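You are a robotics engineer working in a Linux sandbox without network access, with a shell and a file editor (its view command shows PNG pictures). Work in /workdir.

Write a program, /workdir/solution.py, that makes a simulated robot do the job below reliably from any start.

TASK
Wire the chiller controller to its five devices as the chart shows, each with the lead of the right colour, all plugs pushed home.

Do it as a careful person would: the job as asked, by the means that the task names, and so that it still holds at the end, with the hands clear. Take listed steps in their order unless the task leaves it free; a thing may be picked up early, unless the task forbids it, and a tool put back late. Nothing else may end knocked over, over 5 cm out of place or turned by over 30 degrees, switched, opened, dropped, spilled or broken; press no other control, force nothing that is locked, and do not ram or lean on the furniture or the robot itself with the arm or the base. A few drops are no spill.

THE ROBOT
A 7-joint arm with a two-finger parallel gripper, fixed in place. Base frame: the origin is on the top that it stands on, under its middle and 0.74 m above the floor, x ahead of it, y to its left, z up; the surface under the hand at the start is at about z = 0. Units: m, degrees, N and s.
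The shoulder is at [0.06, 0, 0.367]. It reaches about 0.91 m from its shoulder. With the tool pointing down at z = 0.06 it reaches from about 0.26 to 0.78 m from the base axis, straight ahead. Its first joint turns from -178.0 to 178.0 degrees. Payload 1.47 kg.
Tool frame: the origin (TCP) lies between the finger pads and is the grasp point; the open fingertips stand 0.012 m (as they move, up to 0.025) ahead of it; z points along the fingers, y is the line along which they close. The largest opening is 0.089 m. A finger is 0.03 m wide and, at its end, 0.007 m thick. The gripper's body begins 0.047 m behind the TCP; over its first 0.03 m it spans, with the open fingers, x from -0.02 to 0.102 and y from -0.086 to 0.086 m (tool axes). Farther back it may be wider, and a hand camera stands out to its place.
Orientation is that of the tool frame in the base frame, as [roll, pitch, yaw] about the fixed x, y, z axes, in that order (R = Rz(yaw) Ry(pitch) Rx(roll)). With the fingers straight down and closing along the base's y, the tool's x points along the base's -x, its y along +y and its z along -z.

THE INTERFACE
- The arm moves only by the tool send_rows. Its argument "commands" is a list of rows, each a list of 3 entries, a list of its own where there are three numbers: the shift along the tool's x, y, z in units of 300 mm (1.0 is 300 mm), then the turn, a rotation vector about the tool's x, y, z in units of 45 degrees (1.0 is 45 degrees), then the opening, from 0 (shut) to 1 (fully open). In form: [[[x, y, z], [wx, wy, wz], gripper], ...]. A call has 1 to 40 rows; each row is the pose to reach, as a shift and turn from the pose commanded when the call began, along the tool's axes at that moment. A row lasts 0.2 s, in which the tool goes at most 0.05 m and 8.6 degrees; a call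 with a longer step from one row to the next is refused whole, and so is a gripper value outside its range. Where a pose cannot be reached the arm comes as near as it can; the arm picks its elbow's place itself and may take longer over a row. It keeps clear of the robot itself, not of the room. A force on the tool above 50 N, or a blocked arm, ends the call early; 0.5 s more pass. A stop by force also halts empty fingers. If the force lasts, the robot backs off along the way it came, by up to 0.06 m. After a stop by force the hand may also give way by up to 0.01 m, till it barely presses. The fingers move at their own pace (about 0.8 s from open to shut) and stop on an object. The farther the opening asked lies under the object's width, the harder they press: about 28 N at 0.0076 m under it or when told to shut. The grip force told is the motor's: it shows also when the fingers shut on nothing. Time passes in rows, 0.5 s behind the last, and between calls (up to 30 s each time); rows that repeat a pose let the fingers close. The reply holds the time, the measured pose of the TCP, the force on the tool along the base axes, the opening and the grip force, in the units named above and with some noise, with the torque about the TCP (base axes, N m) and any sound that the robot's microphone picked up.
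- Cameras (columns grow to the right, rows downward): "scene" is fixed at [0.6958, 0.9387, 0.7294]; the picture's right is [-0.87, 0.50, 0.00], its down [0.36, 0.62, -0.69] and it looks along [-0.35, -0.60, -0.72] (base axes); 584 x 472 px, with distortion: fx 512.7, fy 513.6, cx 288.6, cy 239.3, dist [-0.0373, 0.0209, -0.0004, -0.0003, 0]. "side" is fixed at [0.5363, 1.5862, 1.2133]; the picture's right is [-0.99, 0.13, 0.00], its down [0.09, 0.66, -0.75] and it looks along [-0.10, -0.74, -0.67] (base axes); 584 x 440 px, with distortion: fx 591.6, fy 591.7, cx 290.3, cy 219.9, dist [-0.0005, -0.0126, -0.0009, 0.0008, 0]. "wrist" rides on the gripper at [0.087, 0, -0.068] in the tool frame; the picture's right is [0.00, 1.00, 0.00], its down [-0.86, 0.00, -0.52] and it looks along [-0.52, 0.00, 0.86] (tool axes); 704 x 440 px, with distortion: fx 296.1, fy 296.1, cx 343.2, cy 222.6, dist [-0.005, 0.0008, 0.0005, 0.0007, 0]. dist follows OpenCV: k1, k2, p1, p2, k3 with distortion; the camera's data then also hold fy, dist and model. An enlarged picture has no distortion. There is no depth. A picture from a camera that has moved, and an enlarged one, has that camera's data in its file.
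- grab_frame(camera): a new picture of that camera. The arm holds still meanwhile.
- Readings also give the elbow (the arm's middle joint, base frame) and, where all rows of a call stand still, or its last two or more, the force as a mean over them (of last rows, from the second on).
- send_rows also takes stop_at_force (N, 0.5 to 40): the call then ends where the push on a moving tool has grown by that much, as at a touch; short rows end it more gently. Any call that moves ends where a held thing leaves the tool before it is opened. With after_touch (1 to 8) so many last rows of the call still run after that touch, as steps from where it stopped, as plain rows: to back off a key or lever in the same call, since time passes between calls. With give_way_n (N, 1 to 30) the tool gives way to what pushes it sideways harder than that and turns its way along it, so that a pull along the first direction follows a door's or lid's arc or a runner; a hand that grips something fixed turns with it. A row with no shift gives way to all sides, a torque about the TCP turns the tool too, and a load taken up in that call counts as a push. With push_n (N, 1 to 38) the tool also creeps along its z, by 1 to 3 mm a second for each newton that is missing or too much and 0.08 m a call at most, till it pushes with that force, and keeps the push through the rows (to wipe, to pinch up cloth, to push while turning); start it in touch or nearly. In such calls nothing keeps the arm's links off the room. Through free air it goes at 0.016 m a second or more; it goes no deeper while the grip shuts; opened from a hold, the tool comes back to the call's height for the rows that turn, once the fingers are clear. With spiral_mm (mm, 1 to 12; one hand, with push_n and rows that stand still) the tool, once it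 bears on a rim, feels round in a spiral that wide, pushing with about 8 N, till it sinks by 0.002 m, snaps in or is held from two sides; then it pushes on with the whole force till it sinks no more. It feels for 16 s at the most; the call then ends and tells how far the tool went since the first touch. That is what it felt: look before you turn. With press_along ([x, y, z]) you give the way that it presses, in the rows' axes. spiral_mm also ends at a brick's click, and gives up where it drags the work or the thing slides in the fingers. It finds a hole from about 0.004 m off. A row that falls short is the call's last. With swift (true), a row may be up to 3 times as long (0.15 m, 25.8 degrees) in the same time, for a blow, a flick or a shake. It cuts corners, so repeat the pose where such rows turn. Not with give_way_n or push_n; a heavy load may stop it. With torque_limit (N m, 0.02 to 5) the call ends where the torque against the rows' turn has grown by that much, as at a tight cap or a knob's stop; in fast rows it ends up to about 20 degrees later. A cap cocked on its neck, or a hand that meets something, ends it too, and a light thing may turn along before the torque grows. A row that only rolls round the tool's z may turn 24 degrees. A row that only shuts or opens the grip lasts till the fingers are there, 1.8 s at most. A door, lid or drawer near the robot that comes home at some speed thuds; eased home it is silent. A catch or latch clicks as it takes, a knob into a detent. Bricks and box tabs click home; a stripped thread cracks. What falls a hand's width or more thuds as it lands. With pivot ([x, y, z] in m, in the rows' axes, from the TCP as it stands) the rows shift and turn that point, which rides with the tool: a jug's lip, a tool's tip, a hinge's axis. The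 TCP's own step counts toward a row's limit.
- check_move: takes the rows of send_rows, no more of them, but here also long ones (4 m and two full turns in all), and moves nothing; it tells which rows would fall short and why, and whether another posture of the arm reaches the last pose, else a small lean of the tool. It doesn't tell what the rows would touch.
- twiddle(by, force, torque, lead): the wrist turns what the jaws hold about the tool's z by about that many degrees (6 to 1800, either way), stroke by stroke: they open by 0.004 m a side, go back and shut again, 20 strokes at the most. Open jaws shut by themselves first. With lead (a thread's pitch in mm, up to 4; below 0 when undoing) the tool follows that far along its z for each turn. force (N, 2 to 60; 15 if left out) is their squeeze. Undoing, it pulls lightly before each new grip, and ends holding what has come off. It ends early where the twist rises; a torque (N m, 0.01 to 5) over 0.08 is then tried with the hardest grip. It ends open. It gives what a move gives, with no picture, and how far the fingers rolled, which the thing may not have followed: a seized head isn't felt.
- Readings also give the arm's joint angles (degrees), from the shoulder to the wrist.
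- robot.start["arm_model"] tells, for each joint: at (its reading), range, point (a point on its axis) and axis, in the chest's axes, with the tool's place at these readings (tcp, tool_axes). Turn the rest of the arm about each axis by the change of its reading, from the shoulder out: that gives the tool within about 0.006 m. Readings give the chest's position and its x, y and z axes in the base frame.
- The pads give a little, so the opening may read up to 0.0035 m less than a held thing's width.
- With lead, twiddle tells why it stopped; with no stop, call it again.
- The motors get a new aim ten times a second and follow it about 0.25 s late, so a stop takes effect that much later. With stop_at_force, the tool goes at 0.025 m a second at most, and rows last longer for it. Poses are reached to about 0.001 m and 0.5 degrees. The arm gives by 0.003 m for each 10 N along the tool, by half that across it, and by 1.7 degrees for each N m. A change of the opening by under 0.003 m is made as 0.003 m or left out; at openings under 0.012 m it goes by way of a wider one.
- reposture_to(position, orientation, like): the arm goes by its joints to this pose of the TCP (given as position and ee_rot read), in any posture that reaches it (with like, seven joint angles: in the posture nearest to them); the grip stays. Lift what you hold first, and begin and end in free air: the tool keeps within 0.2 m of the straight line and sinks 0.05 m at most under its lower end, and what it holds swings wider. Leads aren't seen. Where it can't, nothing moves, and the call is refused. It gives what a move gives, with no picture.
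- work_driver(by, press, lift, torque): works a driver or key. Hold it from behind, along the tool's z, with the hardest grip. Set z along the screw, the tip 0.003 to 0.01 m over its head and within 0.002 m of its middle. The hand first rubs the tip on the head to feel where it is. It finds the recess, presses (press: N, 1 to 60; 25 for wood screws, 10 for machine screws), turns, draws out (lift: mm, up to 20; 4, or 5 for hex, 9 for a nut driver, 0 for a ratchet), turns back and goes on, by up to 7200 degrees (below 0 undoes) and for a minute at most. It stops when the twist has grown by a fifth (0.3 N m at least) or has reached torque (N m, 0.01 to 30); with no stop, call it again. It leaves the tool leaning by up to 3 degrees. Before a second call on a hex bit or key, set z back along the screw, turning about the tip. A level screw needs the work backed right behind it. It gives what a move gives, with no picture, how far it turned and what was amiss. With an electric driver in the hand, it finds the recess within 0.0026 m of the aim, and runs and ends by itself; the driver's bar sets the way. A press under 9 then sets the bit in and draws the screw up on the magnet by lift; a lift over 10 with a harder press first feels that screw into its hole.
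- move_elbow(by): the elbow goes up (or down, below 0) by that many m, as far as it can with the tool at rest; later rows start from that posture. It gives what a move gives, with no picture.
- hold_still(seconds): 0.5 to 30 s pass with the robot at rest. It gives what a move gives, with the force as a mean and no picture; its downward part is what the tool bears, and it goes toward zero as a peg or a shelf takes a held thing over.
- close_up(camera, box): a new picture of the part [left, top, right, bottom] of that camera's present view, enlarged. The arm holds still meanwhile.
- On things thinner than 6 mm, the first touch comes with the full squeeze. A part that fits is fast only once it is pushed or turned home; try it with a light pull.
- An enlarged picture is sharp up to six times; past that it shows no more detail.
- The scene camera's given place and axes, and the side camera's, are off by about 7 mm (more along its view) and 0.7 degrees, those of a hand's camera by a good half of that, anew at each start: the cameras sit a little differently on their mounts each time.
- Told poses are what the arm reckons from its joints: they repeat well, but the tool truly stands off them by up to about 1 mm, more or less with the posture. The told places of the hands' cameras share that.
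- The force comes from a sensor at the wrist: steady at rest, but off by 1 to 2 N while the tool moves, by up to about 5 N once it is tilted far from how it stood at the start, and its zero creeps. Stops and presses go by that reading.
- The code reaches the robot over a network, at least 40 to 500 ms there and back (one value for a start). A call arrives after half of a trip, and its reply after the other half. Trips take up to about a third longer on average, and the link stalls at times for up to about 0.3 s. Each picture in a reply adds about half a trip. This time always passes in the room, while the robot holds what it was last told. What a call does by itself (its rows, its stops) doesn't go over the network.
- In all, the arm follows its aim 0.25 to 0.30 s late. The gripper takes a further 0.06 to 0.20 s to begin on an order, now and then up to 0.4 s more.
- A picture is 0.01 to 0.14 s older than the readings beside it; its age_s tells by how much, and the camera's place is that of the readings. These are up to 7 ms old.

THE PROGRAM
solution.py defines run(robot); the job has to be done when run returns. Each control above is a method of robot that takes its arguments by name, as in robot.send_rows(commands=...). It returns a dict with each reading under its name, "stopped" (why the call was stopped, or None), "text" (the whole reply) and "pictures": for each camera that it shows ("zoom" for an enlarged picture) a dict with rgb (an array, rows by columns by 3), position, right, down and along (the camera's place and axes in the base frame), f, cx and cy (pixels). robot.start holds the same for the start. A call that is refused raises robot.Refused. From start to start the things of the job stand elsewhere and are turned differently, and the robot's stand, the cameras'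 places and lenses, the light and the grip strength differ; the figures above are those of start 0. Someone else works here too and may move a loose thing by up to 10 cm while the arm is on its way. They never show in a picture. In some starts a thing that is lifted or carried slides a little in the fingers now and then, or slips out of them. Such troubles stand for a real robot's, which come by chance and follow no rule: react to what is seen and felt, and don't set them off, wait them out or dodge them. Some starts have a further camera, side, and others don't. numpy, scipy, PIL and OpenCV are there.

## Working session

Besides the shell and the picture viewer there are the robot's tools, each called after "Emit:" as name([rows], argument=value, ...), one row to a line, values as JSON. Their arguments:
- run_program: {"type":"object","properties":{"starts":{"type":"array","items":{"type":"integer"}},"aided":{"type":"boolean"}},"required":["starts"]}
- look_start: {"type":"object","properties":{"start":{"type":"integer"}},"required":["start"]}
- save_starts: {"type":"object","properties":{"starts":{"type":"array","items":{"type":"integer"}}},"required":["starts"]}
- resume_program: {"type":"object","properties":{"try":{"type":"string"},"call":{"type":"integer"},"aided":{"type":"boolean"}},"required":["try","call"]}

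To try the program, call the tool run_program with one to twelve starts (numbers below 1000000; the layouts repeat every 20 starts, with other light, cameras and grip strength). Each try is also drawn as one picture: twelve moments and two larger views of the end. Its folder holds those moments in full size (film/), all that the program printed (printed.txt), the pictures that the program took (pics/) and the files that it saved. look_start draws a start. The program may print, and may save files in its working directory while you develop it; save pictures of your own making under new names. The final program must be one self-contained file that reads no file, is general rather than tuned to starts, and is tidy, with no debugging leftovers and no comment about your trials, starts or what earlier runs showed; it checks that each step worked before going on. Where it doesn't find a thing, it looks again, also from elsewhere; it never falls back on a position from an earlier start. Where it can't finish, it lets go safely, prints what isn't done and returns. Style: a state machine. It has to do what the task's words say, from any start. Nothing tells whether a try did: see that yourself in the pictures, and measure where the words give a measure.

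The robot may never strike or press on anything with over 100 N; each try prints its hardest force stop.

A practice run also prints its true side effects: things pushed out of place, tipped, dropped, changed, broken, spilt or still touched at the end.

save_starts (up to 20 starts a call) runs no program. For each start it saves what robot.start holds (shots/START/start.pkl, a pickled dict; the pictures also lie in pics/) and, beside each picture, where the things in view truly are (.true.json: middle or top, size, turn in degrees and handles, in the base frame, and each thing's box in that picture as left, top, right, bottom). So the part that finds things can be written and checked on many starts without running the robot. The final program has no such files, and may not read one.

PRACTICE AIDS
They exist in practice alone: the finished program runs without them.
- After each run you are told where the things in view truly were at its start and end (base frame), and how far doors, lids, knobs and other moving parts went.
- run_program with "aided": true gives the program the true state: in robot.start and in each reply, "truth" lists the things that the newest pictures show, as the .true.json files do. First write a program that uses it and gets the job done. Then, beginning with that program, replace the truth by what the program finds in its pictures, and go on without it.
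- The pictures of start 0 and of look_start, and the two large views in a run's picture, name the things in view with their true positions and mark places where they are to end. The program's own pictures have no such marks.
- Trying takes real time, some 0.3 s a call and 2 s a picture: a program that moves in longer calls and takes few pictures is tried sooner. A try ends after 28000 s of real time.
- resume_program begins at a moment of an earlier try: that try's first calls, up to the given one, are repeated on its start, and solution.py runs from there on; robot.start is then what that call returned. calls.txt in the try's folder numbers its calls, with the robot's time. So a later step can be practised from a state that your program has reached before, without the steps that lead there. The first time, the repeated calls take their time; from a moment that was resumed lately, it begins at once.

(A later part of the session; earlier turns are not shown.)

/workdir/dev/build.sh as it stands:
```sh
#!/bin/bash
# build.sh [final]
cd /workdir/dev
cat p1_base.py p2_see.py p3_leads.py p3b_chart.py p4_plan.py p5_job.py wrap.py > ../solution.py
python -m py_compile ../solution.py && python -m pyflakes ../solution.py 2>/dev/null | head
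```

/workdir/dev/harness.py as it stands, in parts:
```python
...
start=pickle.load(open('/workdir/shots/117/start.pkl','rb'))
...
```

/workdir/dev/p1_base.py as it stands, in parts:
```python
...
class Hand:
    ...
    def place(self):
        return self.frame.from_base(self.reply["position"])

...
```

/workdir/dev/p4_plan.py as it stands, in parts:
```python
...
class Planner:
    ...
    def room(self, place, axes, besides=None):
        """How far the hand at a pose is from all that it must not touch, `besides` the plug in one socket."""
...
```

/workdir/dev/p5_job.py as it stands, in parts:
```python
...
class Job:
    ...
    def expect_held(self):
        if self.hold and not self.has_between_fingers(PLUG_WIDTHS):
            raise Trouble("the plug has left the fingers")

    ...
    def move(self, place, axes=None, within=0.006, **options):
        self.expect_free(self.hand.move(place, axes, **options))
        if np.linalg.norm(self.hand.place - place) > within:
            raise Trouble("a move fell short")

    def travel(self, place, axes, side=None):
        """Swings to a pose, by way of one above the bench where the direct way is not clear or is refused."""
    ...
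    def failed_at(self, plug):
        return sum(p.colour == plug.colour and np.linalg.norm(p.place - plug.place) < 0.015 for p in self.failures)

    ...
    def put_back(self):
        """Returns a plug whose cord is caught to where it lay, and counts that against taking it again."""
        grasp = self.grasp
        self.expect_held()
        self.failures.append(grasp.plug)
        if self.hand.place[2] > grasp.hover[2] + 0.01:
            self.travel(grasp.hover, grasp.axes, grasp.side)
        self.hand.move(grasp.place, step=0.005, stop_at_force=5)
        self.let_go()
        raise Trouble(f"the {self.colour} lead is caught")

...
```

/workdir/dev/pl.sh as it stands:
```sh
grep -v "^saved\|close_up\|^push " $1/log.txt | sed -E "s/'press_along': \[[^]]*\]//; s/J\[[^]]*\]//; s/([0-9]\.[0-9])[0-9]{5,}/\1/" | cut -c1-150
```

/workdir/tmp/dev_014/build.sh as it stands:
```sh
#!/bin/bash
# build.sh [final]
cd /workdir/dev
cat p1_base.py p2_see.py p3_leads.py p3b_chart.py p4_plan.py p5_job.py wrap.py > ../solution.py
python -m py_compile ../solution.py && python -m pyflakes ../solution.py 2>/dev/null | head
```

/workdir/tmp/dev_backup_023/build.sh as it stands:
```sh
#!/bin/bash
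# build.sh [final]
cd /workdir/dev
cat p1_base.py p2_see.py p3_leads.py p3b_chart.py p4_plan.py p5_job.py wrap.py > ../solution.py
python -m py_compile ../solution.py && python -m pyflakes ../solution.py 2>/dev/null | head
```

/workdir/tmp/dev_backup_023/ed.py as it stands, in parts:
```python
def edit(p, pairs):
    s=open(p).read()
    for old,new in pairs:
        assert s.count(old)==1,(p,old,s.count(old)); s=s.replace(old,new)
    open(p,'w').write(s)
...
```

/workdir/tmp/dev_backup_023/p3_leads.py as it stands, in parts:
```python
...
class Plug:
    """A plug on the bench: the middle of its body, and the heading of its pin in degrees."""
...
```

```bash
cd /workdir; cat runs/033_start46/printed.txt; bash dev/pl.sh runs/033_start46 | grep -n "yellow\|TROUBLE\|STATE put_back" | head -80
```

```text
tug: the cord is not between the fingers
put_back: the yellow lead is caught
put_back: the yellow lead is caught
put_back: the yellow lead is caught
put_back: the yellow lead is caught
put_back: the yellow lead is caught
line_up: the plug has left the fingers
All five leads are wired and pushed home.
27:wiring {'red': ('1', 'PUMP'), 'yellow': ('4', 'FAN'), 'green': ('5', 'VALVE'), 'blue': ('3', 'FLOW'), 'black': ('2', 'TEMP')}
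33:   yellow [ 0.173 -0.19 ] h0 s1.01 lean 0 roll -6 clutter 1.01 pinned 0.00 cost 4.37
34:   yellow [-0.2697 -0.1363] h175 s1.00 lean 0 roll 0 clutter 0.94 pinned 0.00 cost 4.20
90:   yellow [-0.2696 -0.137 ] h166 s1.01 lean 0 roll 0 clutter 0.85 pinned 0.64 cost 7.61
91:   yellow [ 0.1706 -0.1892] h-0 s1.00 lean 0 roll -6 clutter 1.02 pinned 0.64 cost 7.92
133:   yellow [-0.2706 -0.1368] h166 s1.01 lean 0 roll 0 clutter 0.85 pinned 0.64 cost 7.63
134:   yellow [ 0.1728 -0.1912] h-3 s1.00 lean 0 roll -6 clutter 0.99 pinned 0.64 cost 7.90
183:   yellow [ 0.172  -0.1893] h-0 s1.00 lean 0 roll -6 clutter 1.01 pinned 0.64 cost 7.90
184:   yellow [-0.2698 -0.1371] h167 s1.00 lean 0 roll 0 clutter 0.90 pinned 0.64 cost 7.67
221:   yellow [ 0.173 -0.19 ] h0 s1.00 lean 0 roll -6 clutter 1.01 pinned 0.64 cost 7.93
222:   yellow [-0.27   -0.1379] h168 s0.80 lean 0 roll 0 clutter 2.45 pinned 1.00 cost 11.83
272:   yellow [ 0.173  -0.1895] h-1 s0.95 lean 0 roll -6 clutter 1.70 pinned 0.64 cost 8.75
273:   yellow [-0.27   -0.1374] h168 s0.80 lean 0 roll 0 clutter 1.53 pinned 1.00 cost 10.89
311:   yellow [ 0.1713 -0.1777] h2 s1.01 lean 0 roll -6 clutter 0.16 pinned 1.00 cost 8.91
312:   yellow [-0.2689 -0.1384] h169 s0.81 lean 0 roll 0 clutter 1.53 pinned 1.00 cost 10.77
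316:   yellow [ 0.1734 -0.1775] h3 s1.02 lean 0 roll -6 clutter 0.18 pinned 1.00 cost 8.90
317:   yellow [-0.2686 -0.1368] h166 s0.82 lean 0 roll 0 clutter 1.44 pinned 0.90 cost 10.08
361:   yellow [ 0.173  -0.1783] h1 s1.02 lean 0 roll -6 clutter 0.06 pinned 1.00 cost 8.79
362:   yellow [-0.27  -0.138] h169 s0.80 lean 0 roll 0 clutter 1.51 pinned 1.00 cost 10.77
402:   yellow [ 0.1708 -0.1786] h1 s1.01 lean 0 roll -6 clutter 0.05 pinned 1.00 cost 8.80
403:   yellow [-0.2701 -0.1376] h168 s0.80 lean 0 roll 0 clutter 1.52 pinned 1.00 cost 10.77
405:   yellow [ 0.1726 -0.1783] h1 s1.02 lean 0 roll -6 clutter 0.07 pinned 1.00 cost 8.80
406:   yellow [-0.2693 -0.1385] h170 s0.82 lean 0 roll 0 clutter 1.48 pinned 0.90 cost 10.16
408:   yellow [ 0.1712 -0.1787] h1 s1.01 lean 0 roll -6 clutter 0.04 pinned 1.00 cost 8.78
409:   yellow [-0.2711 -0.1376] h169 s0.78 lean 0 roll 0 clutter 1.68 pinned 1.00 cost 11.00
411:tug yellow at [-162. -157.] to [ 130. -235.] h-19 swing 0 way 0.12 lean 0 0
417:TROUBLE the cord is not between the fingers
423:   yellow [ 0.1697 -0.1777] h1 s1.02 lean 0 roll 0 clutter 0.12 pinned 1.00 cost 8.74
424:   yellow [-0.2712 -0.139 ] h163 s0.79 lean 0 roll 0 clutter 1.46 pinned 0.90 cost 10.22
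427:pick yellow at [ 167. -176.] h3 moved [-3.  1.] s 0.92 0.92 0.43
438:STATE put_back
442:TROUBLE the yellow lead is caught
448:   yellow [ 0.1781 -0.1623] h9 s1.00 lean 0 roll -6 clutter 0.90 pinned 1.00 cost 9.56
449:   yellow [-0.2584 -0.1425] h165 s0.89 lean 0 roll 0 clutter 1.26 pinned 1.00 cost 10.15
452:pick yellow at [ 175. -162.] h10 moved [-3.  0.] s 0.90 0.90 0.47
493:   yellow [ 0.0029 -0.1445] h138 s1.00 lean 0 roll 0 clutter 0.44 pinned 0.00 cost -7.56
496:pick yellow at [   2. -143.] h140 moved [-1.  1.] s 0.91 0.91 0.42
504:STATE put_back
507:TROUBLE the yellow lead is caught
513:   yellow [ 0.0018 -0.1437] h141 s1.02 lean 0 roll 0 clutter 0.21 pinned 0.00 cost -5.34
516:pick yellow at [   0. -143.] h144 moved [-1.  1.] s 0.92 0.91 0.43
524:STATE put_back
527:TROUBLE the yellow lead is caught
533:   yellow [ 0.0013 -0.1432] h144 s1.00 lean 0 roll 0 clutter 0.27 pinned 0.00 cost -2.74
536:pick yellow at [   0. -142.] h145 moved [-1.  1.] s 0.93 0.93 0.41
544:STATE put_back
547:TROUBLE the yellow lead is caught
553:   yellow [ 0.0017 -0.1414] h142 s0.99 lean 0 roll 0 clutter 0.41 pinned 0.00 cost -0.07
556:pick yellow at [   0. -141.] h144 moved [-2.  1.] s 0.93 0.92 0.39
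564:STATE put_back
567:TROUBLE the yellow lead is caught
573:   yellow [ 0.0006 -0.1414] h143 s0.99 lean 0 roll 0 clutter 0.56 pinned 0.00 cost 2.60
575:   yellow [ 0.0032 -0.1429] h142 s0.88 lean 0 roll 0 clutter 0.66 pinned 0.00 cost 3.02
577:   yellow [-0.0007 -0.1413] h143 s1.02 lean 0 roll 0 clutter 0.50 pinned 0.00 cost 2.45
579:tug yellow at [ 122. -200.] to [105. -95.] h175 swing 29 way 0.31 lean 0 0
592:   yellow [-0.    -0.144] h145 s0.97 lean 0 roll 0 clutter 0.17 pinned 0.00 cost 2.25
595:pick yellow at [  -1. -142.] h146 moved [-1.  2.] s 0.93 0.92 0.43
605:TROUBLE the plug has left the fingers
611:   yellow [ 0.0156 -0.1322] h150 s1.00 lean 0 roll 0 clutter 0.10 pinned 0.00 cost -7.91
614:pick yellow at [  14. -131.] h150 moved [-1.  1.] s 0.93 0.93 0.40
```

```bash
cd /workdir; bash dev/pl.sh runs/033_start46 | sed -n 490,640p; ls runs/033_start46/*bench*
```

```text
  #327 send 3  t700.6 p[252.5 -21.2 132.8] F[ 0.1  0.1 -0.4] w23.6/0.0  
STATE survey
  #328 repo 0  t702.8 p[   0.1 -100.   360.4] F[-0.6  0.2 -0.1] w23.6/0.1  
   yellow [ 0.0029 -0.1445] h138 s1.00 lean 0 roll 0 clutter 0.44 pinned 0.00 cost -7.56
STATE pick
  #331 repo 0  t706.1 p[   6.2 -147.4  109.5] F[ 0.1 -0.1  0.1] w23.6/0.1  
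pick yellow at [   2. -143.] h140 moved [-1.  1.] s 0.91 0.91 0.42
lean 0 0 1
  #333 send 4  t708.3 p[   5.1 -146.7   64.6] F[0.2 0.4 0.1] w23.6/0.0  
  #334 send 13 {'stop_at_force': 3} t711.6 p[   5.3 -146.3   25.7] F[-0.2  0.4  1.1] w23.6/0.0  ['stopped in row 13: the force on the tool changed by 
  #335 send 2  t717.6 p[   5.7 -148.3   29.1] F[-1.5 -1.3  6.5] w14.8/26.7  
gap 0.7 w 14.8
  #336 send 2  t718.8 p[   5.7 -146.2   37.2] F[ 0.1 -0.7 -0.5] w14.8/26.9  
  #337 send 16 {'stop_at_force': 4} t722.8 p[   3.  -142.8  104.3] F[-0.3  2.1 -1.5] w14.8/26.9  ['stopped in row 16: the force on the tool changed by
STATE put_back
  #338 send 17 {'stop_at_force': 5} t727.0 p[   4.9 -146.4   29.3] F[ 0.4 -0.6  1.1] w14.8/26.7  ['stopped in row 17: the force on the tool changed by
  #339 send 2  t728.5 p[   4.8 -146.    29. ] F[0.2 0.2 0.1] w24.4/0.1  
TROUBLE the yellow lead is caught
STATE recover
  #340 send 2  t729.7 p[   4.9 -146.    29.1] F[0.4 0.1 0. ] w24.4/0.0  
  #341 send 6  t731.7 p[   5.3 -145.7  114. ] F[ 0.2  0.4 -0.2] w24.4/0.0  
STATE survey
  #342 repo 0  t734.1 p[  0.5 -99.8 360.6] F[-0.1  0.2 -0.7] w24.4/0.1  
   yellow [ 0.0018 -0.1437] h141 s1.02 lean 0 roll 0 clutter 0.21 pinned 0.00 cost -5.34
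STATE pick
  #345 repo 0  t737.5 p[   4.8 -146.1  109.5] F[-0.   0.3  0.1] w24.4/0.1  
pick yellow at [   0. -143.] h144 moved [-1.  1.] s 0.92 0.91 0.43
lean 0 0 1
  #347 send 4  t739.7 p[   4.2 -145.5   65. ] F[-0.   0.1  0.1] w24.4/0.1  
  #348 send 13 {'stop_at_force': 3} t743.0 p[   4.5 -144.9   25.7] F[-0.4  0.6  0.8] w24.4/0.0  ['stopped in row 13: the force on the tool changed by 
  #349 send 2  t749.0 p[   4.5 -145.2   26.2] F[ 0.4 -1.3  1.7] w14.0/26.9  
gap 0.7 w 14.0
  #350 send 2  t750.1 p[   4.  -145.1   37.5] F[ 0.4 -1.  -0.3] w14.0/26.8  
  #351 send 16 {'stop_at_force': 4} t754.0 p[   3.2 -142.2  101. ] F[-0.6  2.2 -1.5] w14.0/27.4  ['stopped in row 16: the force on the tool changed by
STATE put_back
  #352 send 17 {'stop_at_force': 5} t758.3 p[   4.  -146.    27.8] F[-0.   0.1  0.7] w14.0/26.7  ['stopped in row 17: the force on the tool changed by
  #353 send 2  t759.7 p[   4.  -146.    27.7] F[ 0.2  0.2 -0.2] w23.6/0.0  
TROUBLE the yellow lead is caught
STATE recover
  #354 send 2  t760.9 p[   4.1 -146.1   27.8] F[0.1 0.1 0. ] w23.6/0.0  
  #355 send 6  t762.9 p[   4.3 -145.9  113.2] F[ 0.1  0.1 -0.1] w23.6/0.0  
STATE survey
  #356 repo 0  t765.3 p[   0.5 -100.1  360.6] F[ 0.   0.  -0.7] w23.6/0.1  
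   yellow [ 0.0013 -0.1432] h144 s1.00 lean 0 roll 0 clutter 0.27 pinned 0.00 cost -2.74
STATE pick
  #359 repo 0  t768.8 p[   4.9 -145.7  109.8] F[0.3 0.4 0.1] w23.6/0.1  
pick yellow at [   0. -142.] h145 moved [-1.  1.] s 0.93 0.93 0.41
lean 0 0 1
  #361 send 4  t770.9 p[   3.6 -144.3   65.2] F[-0.   0.3  0. ] w23.6/0.1  
  #362 send 13 {'stop_at_force': 3} t774.2 p[   4.  -144.1   25.8] F[-0.2  0.4  0.5] w23.6/0.0  ['stopped in row 12: the force on the tool changed by 
  #363 send 2  t780.1 p[   4.  -144.3   26.2] F[ 0.6 -0.2  0.4] w14.4/26.8  
gap 0.8 w 14.4
  #364 send 2  t781.3 p[   3.4 -144.5   38. ] F[-0.1 -0.5 -0.4] w14.4/26.9  
  #365 send 16 {'stop_at_force': 4} t785.2 p[   2.7 -142.3  100. ] F[-0.7  3.1 -2.1] w14.4/26.6  ['stopped in row 15: the force on the tool changed by
STATE put_back
  #366 send 17 {'stop_at_force': 5} t789.5 p[   3.7 -146.2   25.9] F[0.1 0.1 0.5] w14.4/26.8  ['stopped in row 17: the force on the tool changed by as
  #367 send 2  t791.1 p[   3.7 -146.2   25.8] F[0.2 0.5 0. ] w24.4/0.0  
TROUBLE the yellow lead is caught
STATE recover
  #368 send 2  t792.3 p[   3.7 -146.2   25.9] F[0.2 0.1 0. ] w24.4/0.2  
  #369 send 6  t794.3 p[   3.3 -146.4  111.3] F[ 0.2 -0.1 -0.1] w24.4/0.1  
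STATE survey
  #370 repo 0  t796.8 p[   0.1 -100.1  360.4] F[-0.1  0.4 -0.5] w24.4/0.0  
   yellow [ 0.0017 -0.1414] h142 s0.99 lean 0 roll 0 clutter 0.41 pinned 0.00 cost -0.07
STATE pick
  #373 repo 0  t800.2 p[   5.3 -143.5  109.3] F[-0.   0.3  0. ] w24.4/0.0  
pick yellow at [   0. -141.] h144 moved [-2.  1.] s 0.93 0.92 0.39
lean 0 0 1
  #375 send 4  t802.3 p[   4.  -143.1   65.1] F[ 0.2  0.2 -0.2] w24.4/0.0  
  #376 send 13 {'stop_at_force': 3} t805.6 p[   4.2 -142.9   25.8] F[0.2 0.4 0.8] w24.4/0.2  ['stopped in row 13: the force on the tool changed by as 
  #377 send 2  t811.6 p[   4.2 -143.    25.9] F[ 0.1 -0.4  0.4] w14.4/27.2  
gap 0.8 w 14.4
  #378 send 2  t812.8 p[   3.5 -142.8   37. ] F[-0.1 -1.   0.1] w14.4/27.2  
  #379 send 16 {'stop_at_force': 4} t816.4 p[   2.5 -140.6   94.5] F[-0.6  2.8 -1.8] w14.4/26.8  ['stopped in row 14: the force on the tool changed by
STATE put_back
  #380 send 15 {'stop_at_force': 5} t820.2 p[   4.  -145.2   26.3] F[-0.1 -0.   0.5] w14.4/26.8  
  #381 send 2  t821.6 p[   3.8 -145.2   26.3] F[0.1 0.1 0.4] w24.0/0.1  
TROUBLE the yellow lead is caught
STATE recover
  #382 send 2  t822.8 p[   3.8 -145.2   26.4] F[0.4 0.1 0.1] w24.0/0.1  
  #383 send 6  t824.8 p[   3.5 -145.6  111.5] F[ 0.1  0.2 -0.1] w24.4/0.0  
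STATE survey
  #384 repo 0  t827.2 p[  0.6 -99.6 360.3] F[-0.   0.4 -0.5] w24.4/0.1  
   yellow [ 0.0006 -0.1414] h143 s0.99 lean 0 roll 0 clutter 0.56 pinned 0.00 cost 2.60
  #387 repo 0  t829.8 p[-120.1 -100.7  360.1] F[ 0.1  0.1 -0.3] w24.4/0.0  
   yellow [ 0.0032 -0.1429] h142 s0.88 lean 0 roll 0 clutter 0.66 pinned 0.00 cost 3.02
  #390 repo 0  t833.1 p[ 120.8 -100.1  359.6] F[-0.3  0.3 -0.6] w24.4/0.1  
   yellow [-0.0007 -0.1413] h143 s1.02 lean 0 roll 0 clutter 0.50 pinned 0.00 cost 2.45
STATE tug
tug yellow at [ 122. -200.] to [105. -95.] h175 swing 29 way 0.31 lean 0 0
  #393 repo 0  t837.3 p[ 126.1 -200.7  109.6] F[0.1 0.1 0.2] w24.4/0.1  
  #394 send 4  t838.9 p[ 126.5 -200.7   65. ] F[-0.1  0.2  0.1] w24.4/0.2  
  #395 send 13 {'stop_at_force': 3} t842.0 p[ 126.3 -200.2   30.1] F[0.4 0.2 1.2] w24.4/0.5  ['stopped in row 12: the force on the tool changed by as 
  #396 send 2  t843.6 p[ 126.2 -199.9   30.2] F[-0.1  1.6  0.9] w3.2/26.9  
gap 5.1 w 3.2
  #397 send 14 {'stop_at_force': 6} t847.2 p[ 123.1 -185.    90.7] F[-0.2 -0.1 -0.1] w3.2/27.0  
  #398 send 20 {'stop_at_force': 6} t852.0 p[104.9 -95.1  99.6] F[ 0.  -0.3 -0.1] w3.2/26.8  
  #399 send 16 {'stop_at_force': 4} t856.0 p[105.1 -95.7  29.3] F[-0.3  0.3  2.5] w3.2/26.8  
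  #400 send 2  t857.6 p[105.5 -95.2  29.4] F[0.2 0.8 2.5] w24.0/0.1  
  #401 send 6  t859.6 p[105.5 -95.3 114.1] F[ 0.1  0.1 -0.2] w24.0/0.5  
STATE survey
  #402 repo 0  t863.0 p[  0.4 -99.9 359.7] F[ 0.1  0.3 -0.5] w24.0/0.1  
   yellow [-0.    -0.144] h145 s0.97 lean 0 roll 0 clutter 0.17 pinned 0.00 cost 2.25
STATE pick
  #405 repo 0  t866.6 p[   3.5 -146.7  109.9] F[ 0.1  0.5 -0.2] w24.0/0.0  
pick yellow at [  -1. -142.] h146 moved [-1.  2.] s 0.93 0.92 0.43
lean 0 0 1
  #407 send 4  t868.9 p[   2.3 -144.4   64.9] F[0.1 0.3 0. ] w24.0/0.1  
  #408 send 13 {'stop_at_force': 3} t872.1 p[   2.6 -144.6   25.6] F[0.7 0.  0.3] w24.0/0.1  ['stopped in row 12: the force on the tool changed by as 
  #409 send 2  t878.1 p[   2.7 -145.5   27.9] F[-1.1 -0.6  4.6] w14.8/27.0  
gap 0.6 w 14.8
  #410 send 2  t879.3 p[   2.1 -144.4   37.6] F[ 0.5 -0.5 -0.1] w13.6/26.9  
  #411 send 16 {'stop_at_force': 4} t883.3 p[   2.7 -144.   109.7] F[ 0.1  0.8 -1.1] w13.6/27.3  
STATE line_up
  #412 repo 0  t885.6 p[ 126.2 -133.8  121. ] F[1.6 0.4 2. ] w0.0/21.4  ['stopped: the held thing left the tool; the commanded pose is now the measure
TROUBLE the plug has left the fingers
STATE recover
  #413 send 2  t887.2 p[ 121.1 -133.1  113.7] F[0.1 0.3 0.2] w24.0/0.1  
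  #414 send 6  t889.1 p[ 122.3 -133.6  199.2] F[0.3 0.3 0.1] w24.0/0.0  
STATE survey
  #415 repo 0  t890.9 p[   0.3 -100.2  359.8] F[-0.1  0.4 -0.7] w24.0/0.1  
   yellow [ 0.0156 -0.1322] h150 s1.00 lean 0 roll 0 clutter 0.10 pinned 0.00 cost -7.91
STATE pick
  #418 repo 0  t894.5 p[  19.4 -133.8  109.8] F[0.1 0.1 0. ] w24.0/0.1  
pick yellow at [  14. -131.] h150 moved [-1.  1.] s 0.93 0.93 0.40
lean 0 0 1
  #420 send 4  t896.7 p[  18.3 -133.4   64.8] F[0.1 0.4 0.1] w24.0/0.1  
  #421 send 13 {'stop_at_force': 3} t899.9 p[  18.3 -133.1   25.6] F[-0.   0.4  0.6] w24.0/0.0  ['stopped in row 12: the force on the tool changed by 
  #422 send 2  t901.5 p[  18.2 -133.2   25.7] F[0.1 0.  0.4] w13.6/26.8  
gap 0.6 w 13.6
  #423 send 2  t902.7 p[  18.4 -132.9   37.5] F[-0.   0.1 -0.1] w13.6/26.9  
  #424 send 16 {'stop_at_force': 4} t906.7 p[  18.  -132.7  110.5] F[ 0.3 -0.1 -0.4] w13.6/26.4  
STATE line_up
  #425 repo 0  t909.1 p[ 140.2 -129.1  133.3] F[-0.   0.4 -0.3] w13.6/27.0  
  #426 send 6  t911.1 p[ 140.2 -129.1   83. ] F[0.4 0.2 0. ] w13.6/27.4  
hold -4.0 18.0 0 -> -4.7 18.4 0.4 s0.96
STATE insert
  #428 send 6  t913.9 p[ 40.3 -69.2  88.7] F[ 0.3  0.3 -0.2] w13.6/27.6  
  #429 send 6  t915.9 p[ 40.2 -47.7  58.3] F[ 0.2 -0.1  0.1] w13.6/26.4  
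socket 4 [-0.2  0. ]
  #431 send 5  t918.2 p[ 40.  -33.8  59.4] F[ 0.6 -0.3 -0.2] w13.6/26.7  
ease [0. 0. 0.]
  #432 send 10 {'push_n': 3.9, } t921.0 p[ 39.5 -25.9  59.1] F[-1.  -3.7  0.3] w13.6/26.6  
  #433 send 10 {'push_n': 11.9, } t923.8 p[ 39.5 -22.7  59.5] F[  0.4 -11.7  -1.5] w13.6/27.1  
touch -21.3 -18.2 bias [ 0.1909  0.0497 -0.05  ] 
STATE push_home
ease [ 0.  -0.  -0.7]
  #434 send 10 {'push_n': 16.9, } t926.5 p[ 39.3 -18.9  59.3] F[  0.6 -17.    0. ] w13.6/26.7  ['heard: snap']
  #435 send 6 {'push_n': 1.0, } t928.5 p[ 39.6 -19.1  58.9] F[-0.8 -2.1  0.2] w13.6/26.9  
  #436 send 2  t930.1 p[ 40.  -19.1  58.8] F[ 0.4 -0.1  0.2] w24.4/0.1  
  #437 send 4  t931.7 p[ 40.3 -19.6 119.1] F[0.3 0.3 0.1] w24.4/0.1  
runs/033_start46/k001_bench.png
runs/033_start46/k006_bench.png
runs/033_start46/k011_bench.png
runs/033_start46/k016_bench.png
runs/033_start46/k021_bench.png
runs/033_start46/k026_bench.png
runs/033_start46/k031_bench.png
runs/033_start46/k036_bench.png
runs/033_start46/k041_bench.png
runs/033_start46/k042_bench.png
runs/033_start46/k044_bench.png
runs/033_start46/k049_bench.png
runs/033_start46/k051_bench.png
runs/033_start46/k053_bench.png
runs/033_start46/k055_bench.png
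runs/033_start46/k057_bench.png
runs/033_start46/k058_bench.png
runs/033_start46/k060_bench.png
runs/033_start46/k075_bench.png
```

View /workdir/runs/033_start46/k049_bench.png

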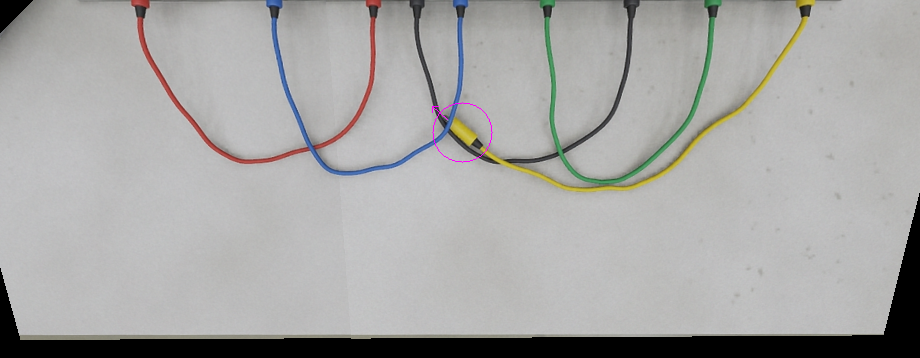

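```bash
cd /workdir; cat dev/harness.py; grep -n "^fit\|^wiring" runs/033_start46/log.txt; sed -n 320,345p runs/033_start46/calls.txt | cut -c1-150; cat dev/ed.py
```

```text
import re,sys,subprocess
subprocess.run(['bash','/workdir/dev/build.sh'])
l=[x for x in open('/workdir/runs/027_start117/log.txt') if x.startswith('fit')][0]
m=re.match(r'fit \[(.*?)\] (\S+) \[(.*?)\]',l)
o=[float(v) for v in m[1].split()]; mount=[float(v)/1000 for v in m[3].split()]
filled=sys.argv[1]; stop=sys.argv[2]
import pickle
start=pickle.load(open('/workdir/shots/117/start.pkl','rb'))
keep={k:start[k] for k in ('arm_model','chest position','chest axes','ee_rot','position')}
w={k:(v.tolist() if hasattr(v,'tolist') else v) for k,v in start['pictures']['wrist'].items() if k!='rgb'}
open('/workdir/solution.py','a').write(f'''
def _resume(robot):
    now = robot.start
    robot.start = dict(now, **{keep!r}, pictures={{'wrist': dict({w!r}, rgb=np.zeros((440, 704, 3), np.uint8))}})
    job = Job(robot); h = job.hand
    h.frame, h.mount = Frame({o}, {m[2]}), np.array({mount}); h.opening = 0.0 if now['grip_force'] > 10 else GRIP_OPENING
    h.call('send_rows', commands=[h.row()])
    job.wiring = dict(red=('1','PUMP'), black=('2','TEMP'), blue=('3','FLOW'), yellow=('4','FAN'), green=('5','VALVE'))
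    job.filled.update({{n: c for c, ns in job.wiring.items() for n in ns if n in {filled.split(',')!r}}})
    job.locate_unit = job.survey
    {stop}
    job.run()
_run = _resume
''')
28:fit [ 0.3747 -0.4034 -0.0007] 314.9535844630096 [ 1.0184  1.6401  4.3528 -6.6097 -0.9379 -5.5522] 0.00010622696550233749 27 shoulder [-0.5078  0.0623  0.3677]
39:wiring {'red': ('1', 'PUMP'), 'yellow': ('4', 'FAN'), 'green': ('5', 'VALVE'), 'blue': ('3', 'FLOW'), 'black': ('2', 'TEMP')}
320 687.6 s send_rows
321 690.4 s send_rows
322 693.2 s send_rows
323 695.2 s send_rows
324 697.0 s send_rows
325 698.8 s send_rows
326 699.0 s close_up
327 700.6 s send_rows
328 702.8 s reposture_to
329 703.0 s close_up
330 703.3 s close_up
331 706.1 s reposture_to
332 706.3 s close_up
333 708.3 s send_rows
334 711.6 s send_rows
335 717.6 s send_rows
336 718.8 s send_rows
337 722.8 s send_rows
338 727.0 s send_rows
339 728.5 s send_rows
340 729.7 s send_rows
341 731.7 s send_rows
342 734.1 s reposture_to
343 734.4 s close_up
344 734.7 s close_up
345 737.5 s reposture_to
def edit(p, pairs):
    s=open(p).read()
    for old,new in pairs:
        assert s.count(old)==1,(p,old,s.count(old)); s=s.replace(old,new)
    open(p,'w').write(s)
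def cut(p, a, b, new):
    s=open(p).read(); i=s.index(a); j=s.index(b,i) if b else len(s)
    open(p,'w').write(s[:i]+new+s[j:])
```

```bash
cd /workdir; cp -r dev tmp/dev_backup_033; python - <<'E'
exec(open('dev/ed.py').read())
edit('dev/p5_job.py',[('''        """Returns a plug whose cord is caught to where it lay, and counts that against taking it again."""
        grasp = self.grasp
        self.expect_held()
        self.failures.append(grasp.plug)
        if self.hand.place[2] > grasp.hover[2] + 0.01:
            self.travel(grasp.hover, grasp.axes, grasp.side)
        self.hand.move(grasp.place, step=0.005, stop_at_force=5)
''','''        """Lays a caught plug down again, at first a little along the pull, and counts that against taking it."""
        hand, grasp, plug = self.hand, self.grasp, self.grasp.plug
        self.expect_held()
        pull = hand.force * (1, 1, 0)
        shift = 0.025 * pull / max(1.5, np.linalg.norm(pull))
        if self.failed_at(plug) or self.planner.room(grasp.place + shift, grasp.axes) < 0.003:
            shift = np.zeros(3)
        log('put back', (shift * 1000).round())
        self.failures.append(Plug(plug.colour, plug.place + shift, plug.heading))
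        if hand.place[2] > grasp.hover[2] + 0.01:
            self.travel(grasp.hover, grasp.axes, grasp.side)
        hand.move(grasp.place + shift, step=0.005, stop_at_force=5)
''')])
s=open('dev/harness.py').read()
s=s.replace("'/workdir/runs/027_start117/log.txt'","f'/workdir/runs/{sys.argv[3]}/log.txt'").replace("'/workdir/shots/117/start.pkl'","f\"/workdir/shots/{sys.argv[3].split('start')[1]}/start.pkl\"")
open('dev/harness.py','w').write(s)
E
ls shots; grep -n "class Plug" -A14 dev/p3_leads.py
```

```text
0
1
10
11
117
12
13
14
15
16
17
18
19
2
3
4
5
6
7
8
9
35:class Plug:
36-    """A plug on the bench: the middle of its body, and the heading of its pin in degrees."""
37-
38-    def __init__(self, colour, place, heading, score=0.0):
39-        self.colour, self.place, self.heading, self.score = colour, np.array(place), heading, score
40-
41-    def reversed(self):
42-        return Plug(self.colour, self.place, wrap(self.heading + 180.0), self.score)
43-
44-
45-def ring(along, radius, angles):
46-    """Points on a circle around a plug, in its own axes: along it, sideways, and towards the camera."""
47-    angles = np.radians(np.r_[angles, 180 - np.array(angles)])
48-    return np.column_stack([np.full(len(angles), along), radius * np.cos(angles), radius * np.sin(angles)])
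49-
```

Emit:
save_starts(starts=[46])

```text
shots/46: start.pkl, pics/000_scene.true.json, pics/000_wrist.true.json, pics/000_side.true.json
```

```bash
cd /workdir; python dev/harness.py 1,2,3,5,PUMP,TEMP,FLOW,VALVE,FAN "job.inspect = job.report" 033_start46; tail -15 solution.py | cut -c1-200
```

```text
def truth_log(job):
    log('truth', LAST[0].get('time_s'), *[((p - job.hand.place * (1, 1, 0)) * 1000).round().astype(int) for c, p in truth_plugs(LAST[0]) if c == job.grasp.plug.colour and p[2] < 0.25])

def _resume(robot):
    now = robot.start
    robot.start = dict(now, **{'arm_model': {'at': [-110.48, -2.89, 0.98, 114.13, 0.05, 68.77, 70.48], 'range': [[-175.0, 175.0], [-116.0, 118.0], [-175.0, 175.0], [-3.0, 181.0], [-175.0, 175.0], [-95
    job = Job(robot); h = job.hand
    h.frame, h.mount = Frame([0.3747, -0.4034, -0.0007], 314.9535844630096), np.array([0.0010184, 0.0016400999999999998, 0.0043528, -0.0066097000000000005, -0.0009379, -0.0055522]); h.opening = 0.0 if
    h.call('send_rows', commands=[h.row()])
    job.wiring = dict(red=('1','PUMP'), black=('2','TEMP'), blue=('3','FLOW'), yellow=('4','FAN'), green=('5','VALVE'))
    job.filled.update({n: c for c, ns in job.wiring.items() for n in ns if n in ['1', '2', '3', '5', 'PUMP', 'TEMP', 'FLOW', 'VALVE', 'FAN']})
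    job.locate_unit = job.survey
    job.inspect = job.report
    job.run()
_run = _resume
```

Emit:
resume_program(try="033_start46", call=327)

```text
start 46: the program ran to its end; ended at 972 s after 161 calls; force stops 0; side effects: none; picture: runs/035_start46/film.png
truly, at the start (base frame, m): red lead middle [0.356, -0.517, 0.003]; red plug middle [0.201, -0.361, 0.007], turned 45.0 degrees; red plug middle [0.511, -0.673, 0.007], turned 45.0 degrees; blue lead middle [0.26, -0.598, 0.003]; blue plug middle [0.085, -0.465, 0.007], turned -128.0 degrees; blue plug middle [0.435, -0.731, 0.007], turned 53.0 degrees; black lead middle [0.287, -0.379, 0.003]; black plug middle [0.125, -0.23, 0.007], turned 47.0 degrees; black plug middle [0.447, -0.53, 0.007], turned -133.0 degrees; green lead middle [0.168, -0.434, 0.004]; green plug middle [0.024, -0.269, 0.007], turned 41.0 degrees; green plug middle [0.314, -0.598, 0.007], turned -129.0 degrees; yellow lead middle [0.223, -0.486, 0.003]; yellow plug middle [0.09, -0.311, 0.007], turned -139.0 degrees; yellow plug middle [0.36, -0.657, 0.007], turned 46.0 degrees
truly, at the end (base frame, m): red lead middle [0.159, -0.357, 0.018]; red plug middle [0.307, -0.357, 0.04], turned 2.0 degrees; red plug middle [0.155, -0.205, 0.04], turned -63.0 degrees; blue lead middle [0.233, -0.429, 0.02]; blue plug middle [0.364, -0.414, 0.04], turned -20.0 degrees; blue plug middle [0.242, -0.292, 0.039], turned 151.0 degrees; black lead middle [0.33, -0.526, 0.017]; black plug middle [0.475, -0.526, 0.04], turned -15.0 degrees; black plug middle [0.335, -0.386, 0.04], turned 139.0 degrees; green lead middle [0.393, -0.602, 0.019]; green plug middle [0.529, -0.579, 0.04], turned 125.0 degrees; green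 plug middle [0.42, -0.471, 0.039], turned 137.0 degrees; yellow lead middle [0.419, -0.597, 0.026]; yellow plug middle [0.392, -0.442, 0.04], turned 135.0 degrees; yellow plug middle [0.589, -0.639, 0.04], turned -178.0 degrees
pick: a move was stopped: stopped in row 2: the held thing left the tool; the commanded pose is now the measured one
put_down: a move was stopped: stopped in row 4: the held thing left the tool; the commanded pose is now the measured one
put_back: the yellow lead is caught
pick: the fingers came down on something
pick: the fingers came down on something
pick: the fingers came down on something
pick: the fingers came down on something
pick: the fingers came down on something
All five leads are wired and pushed home.
```

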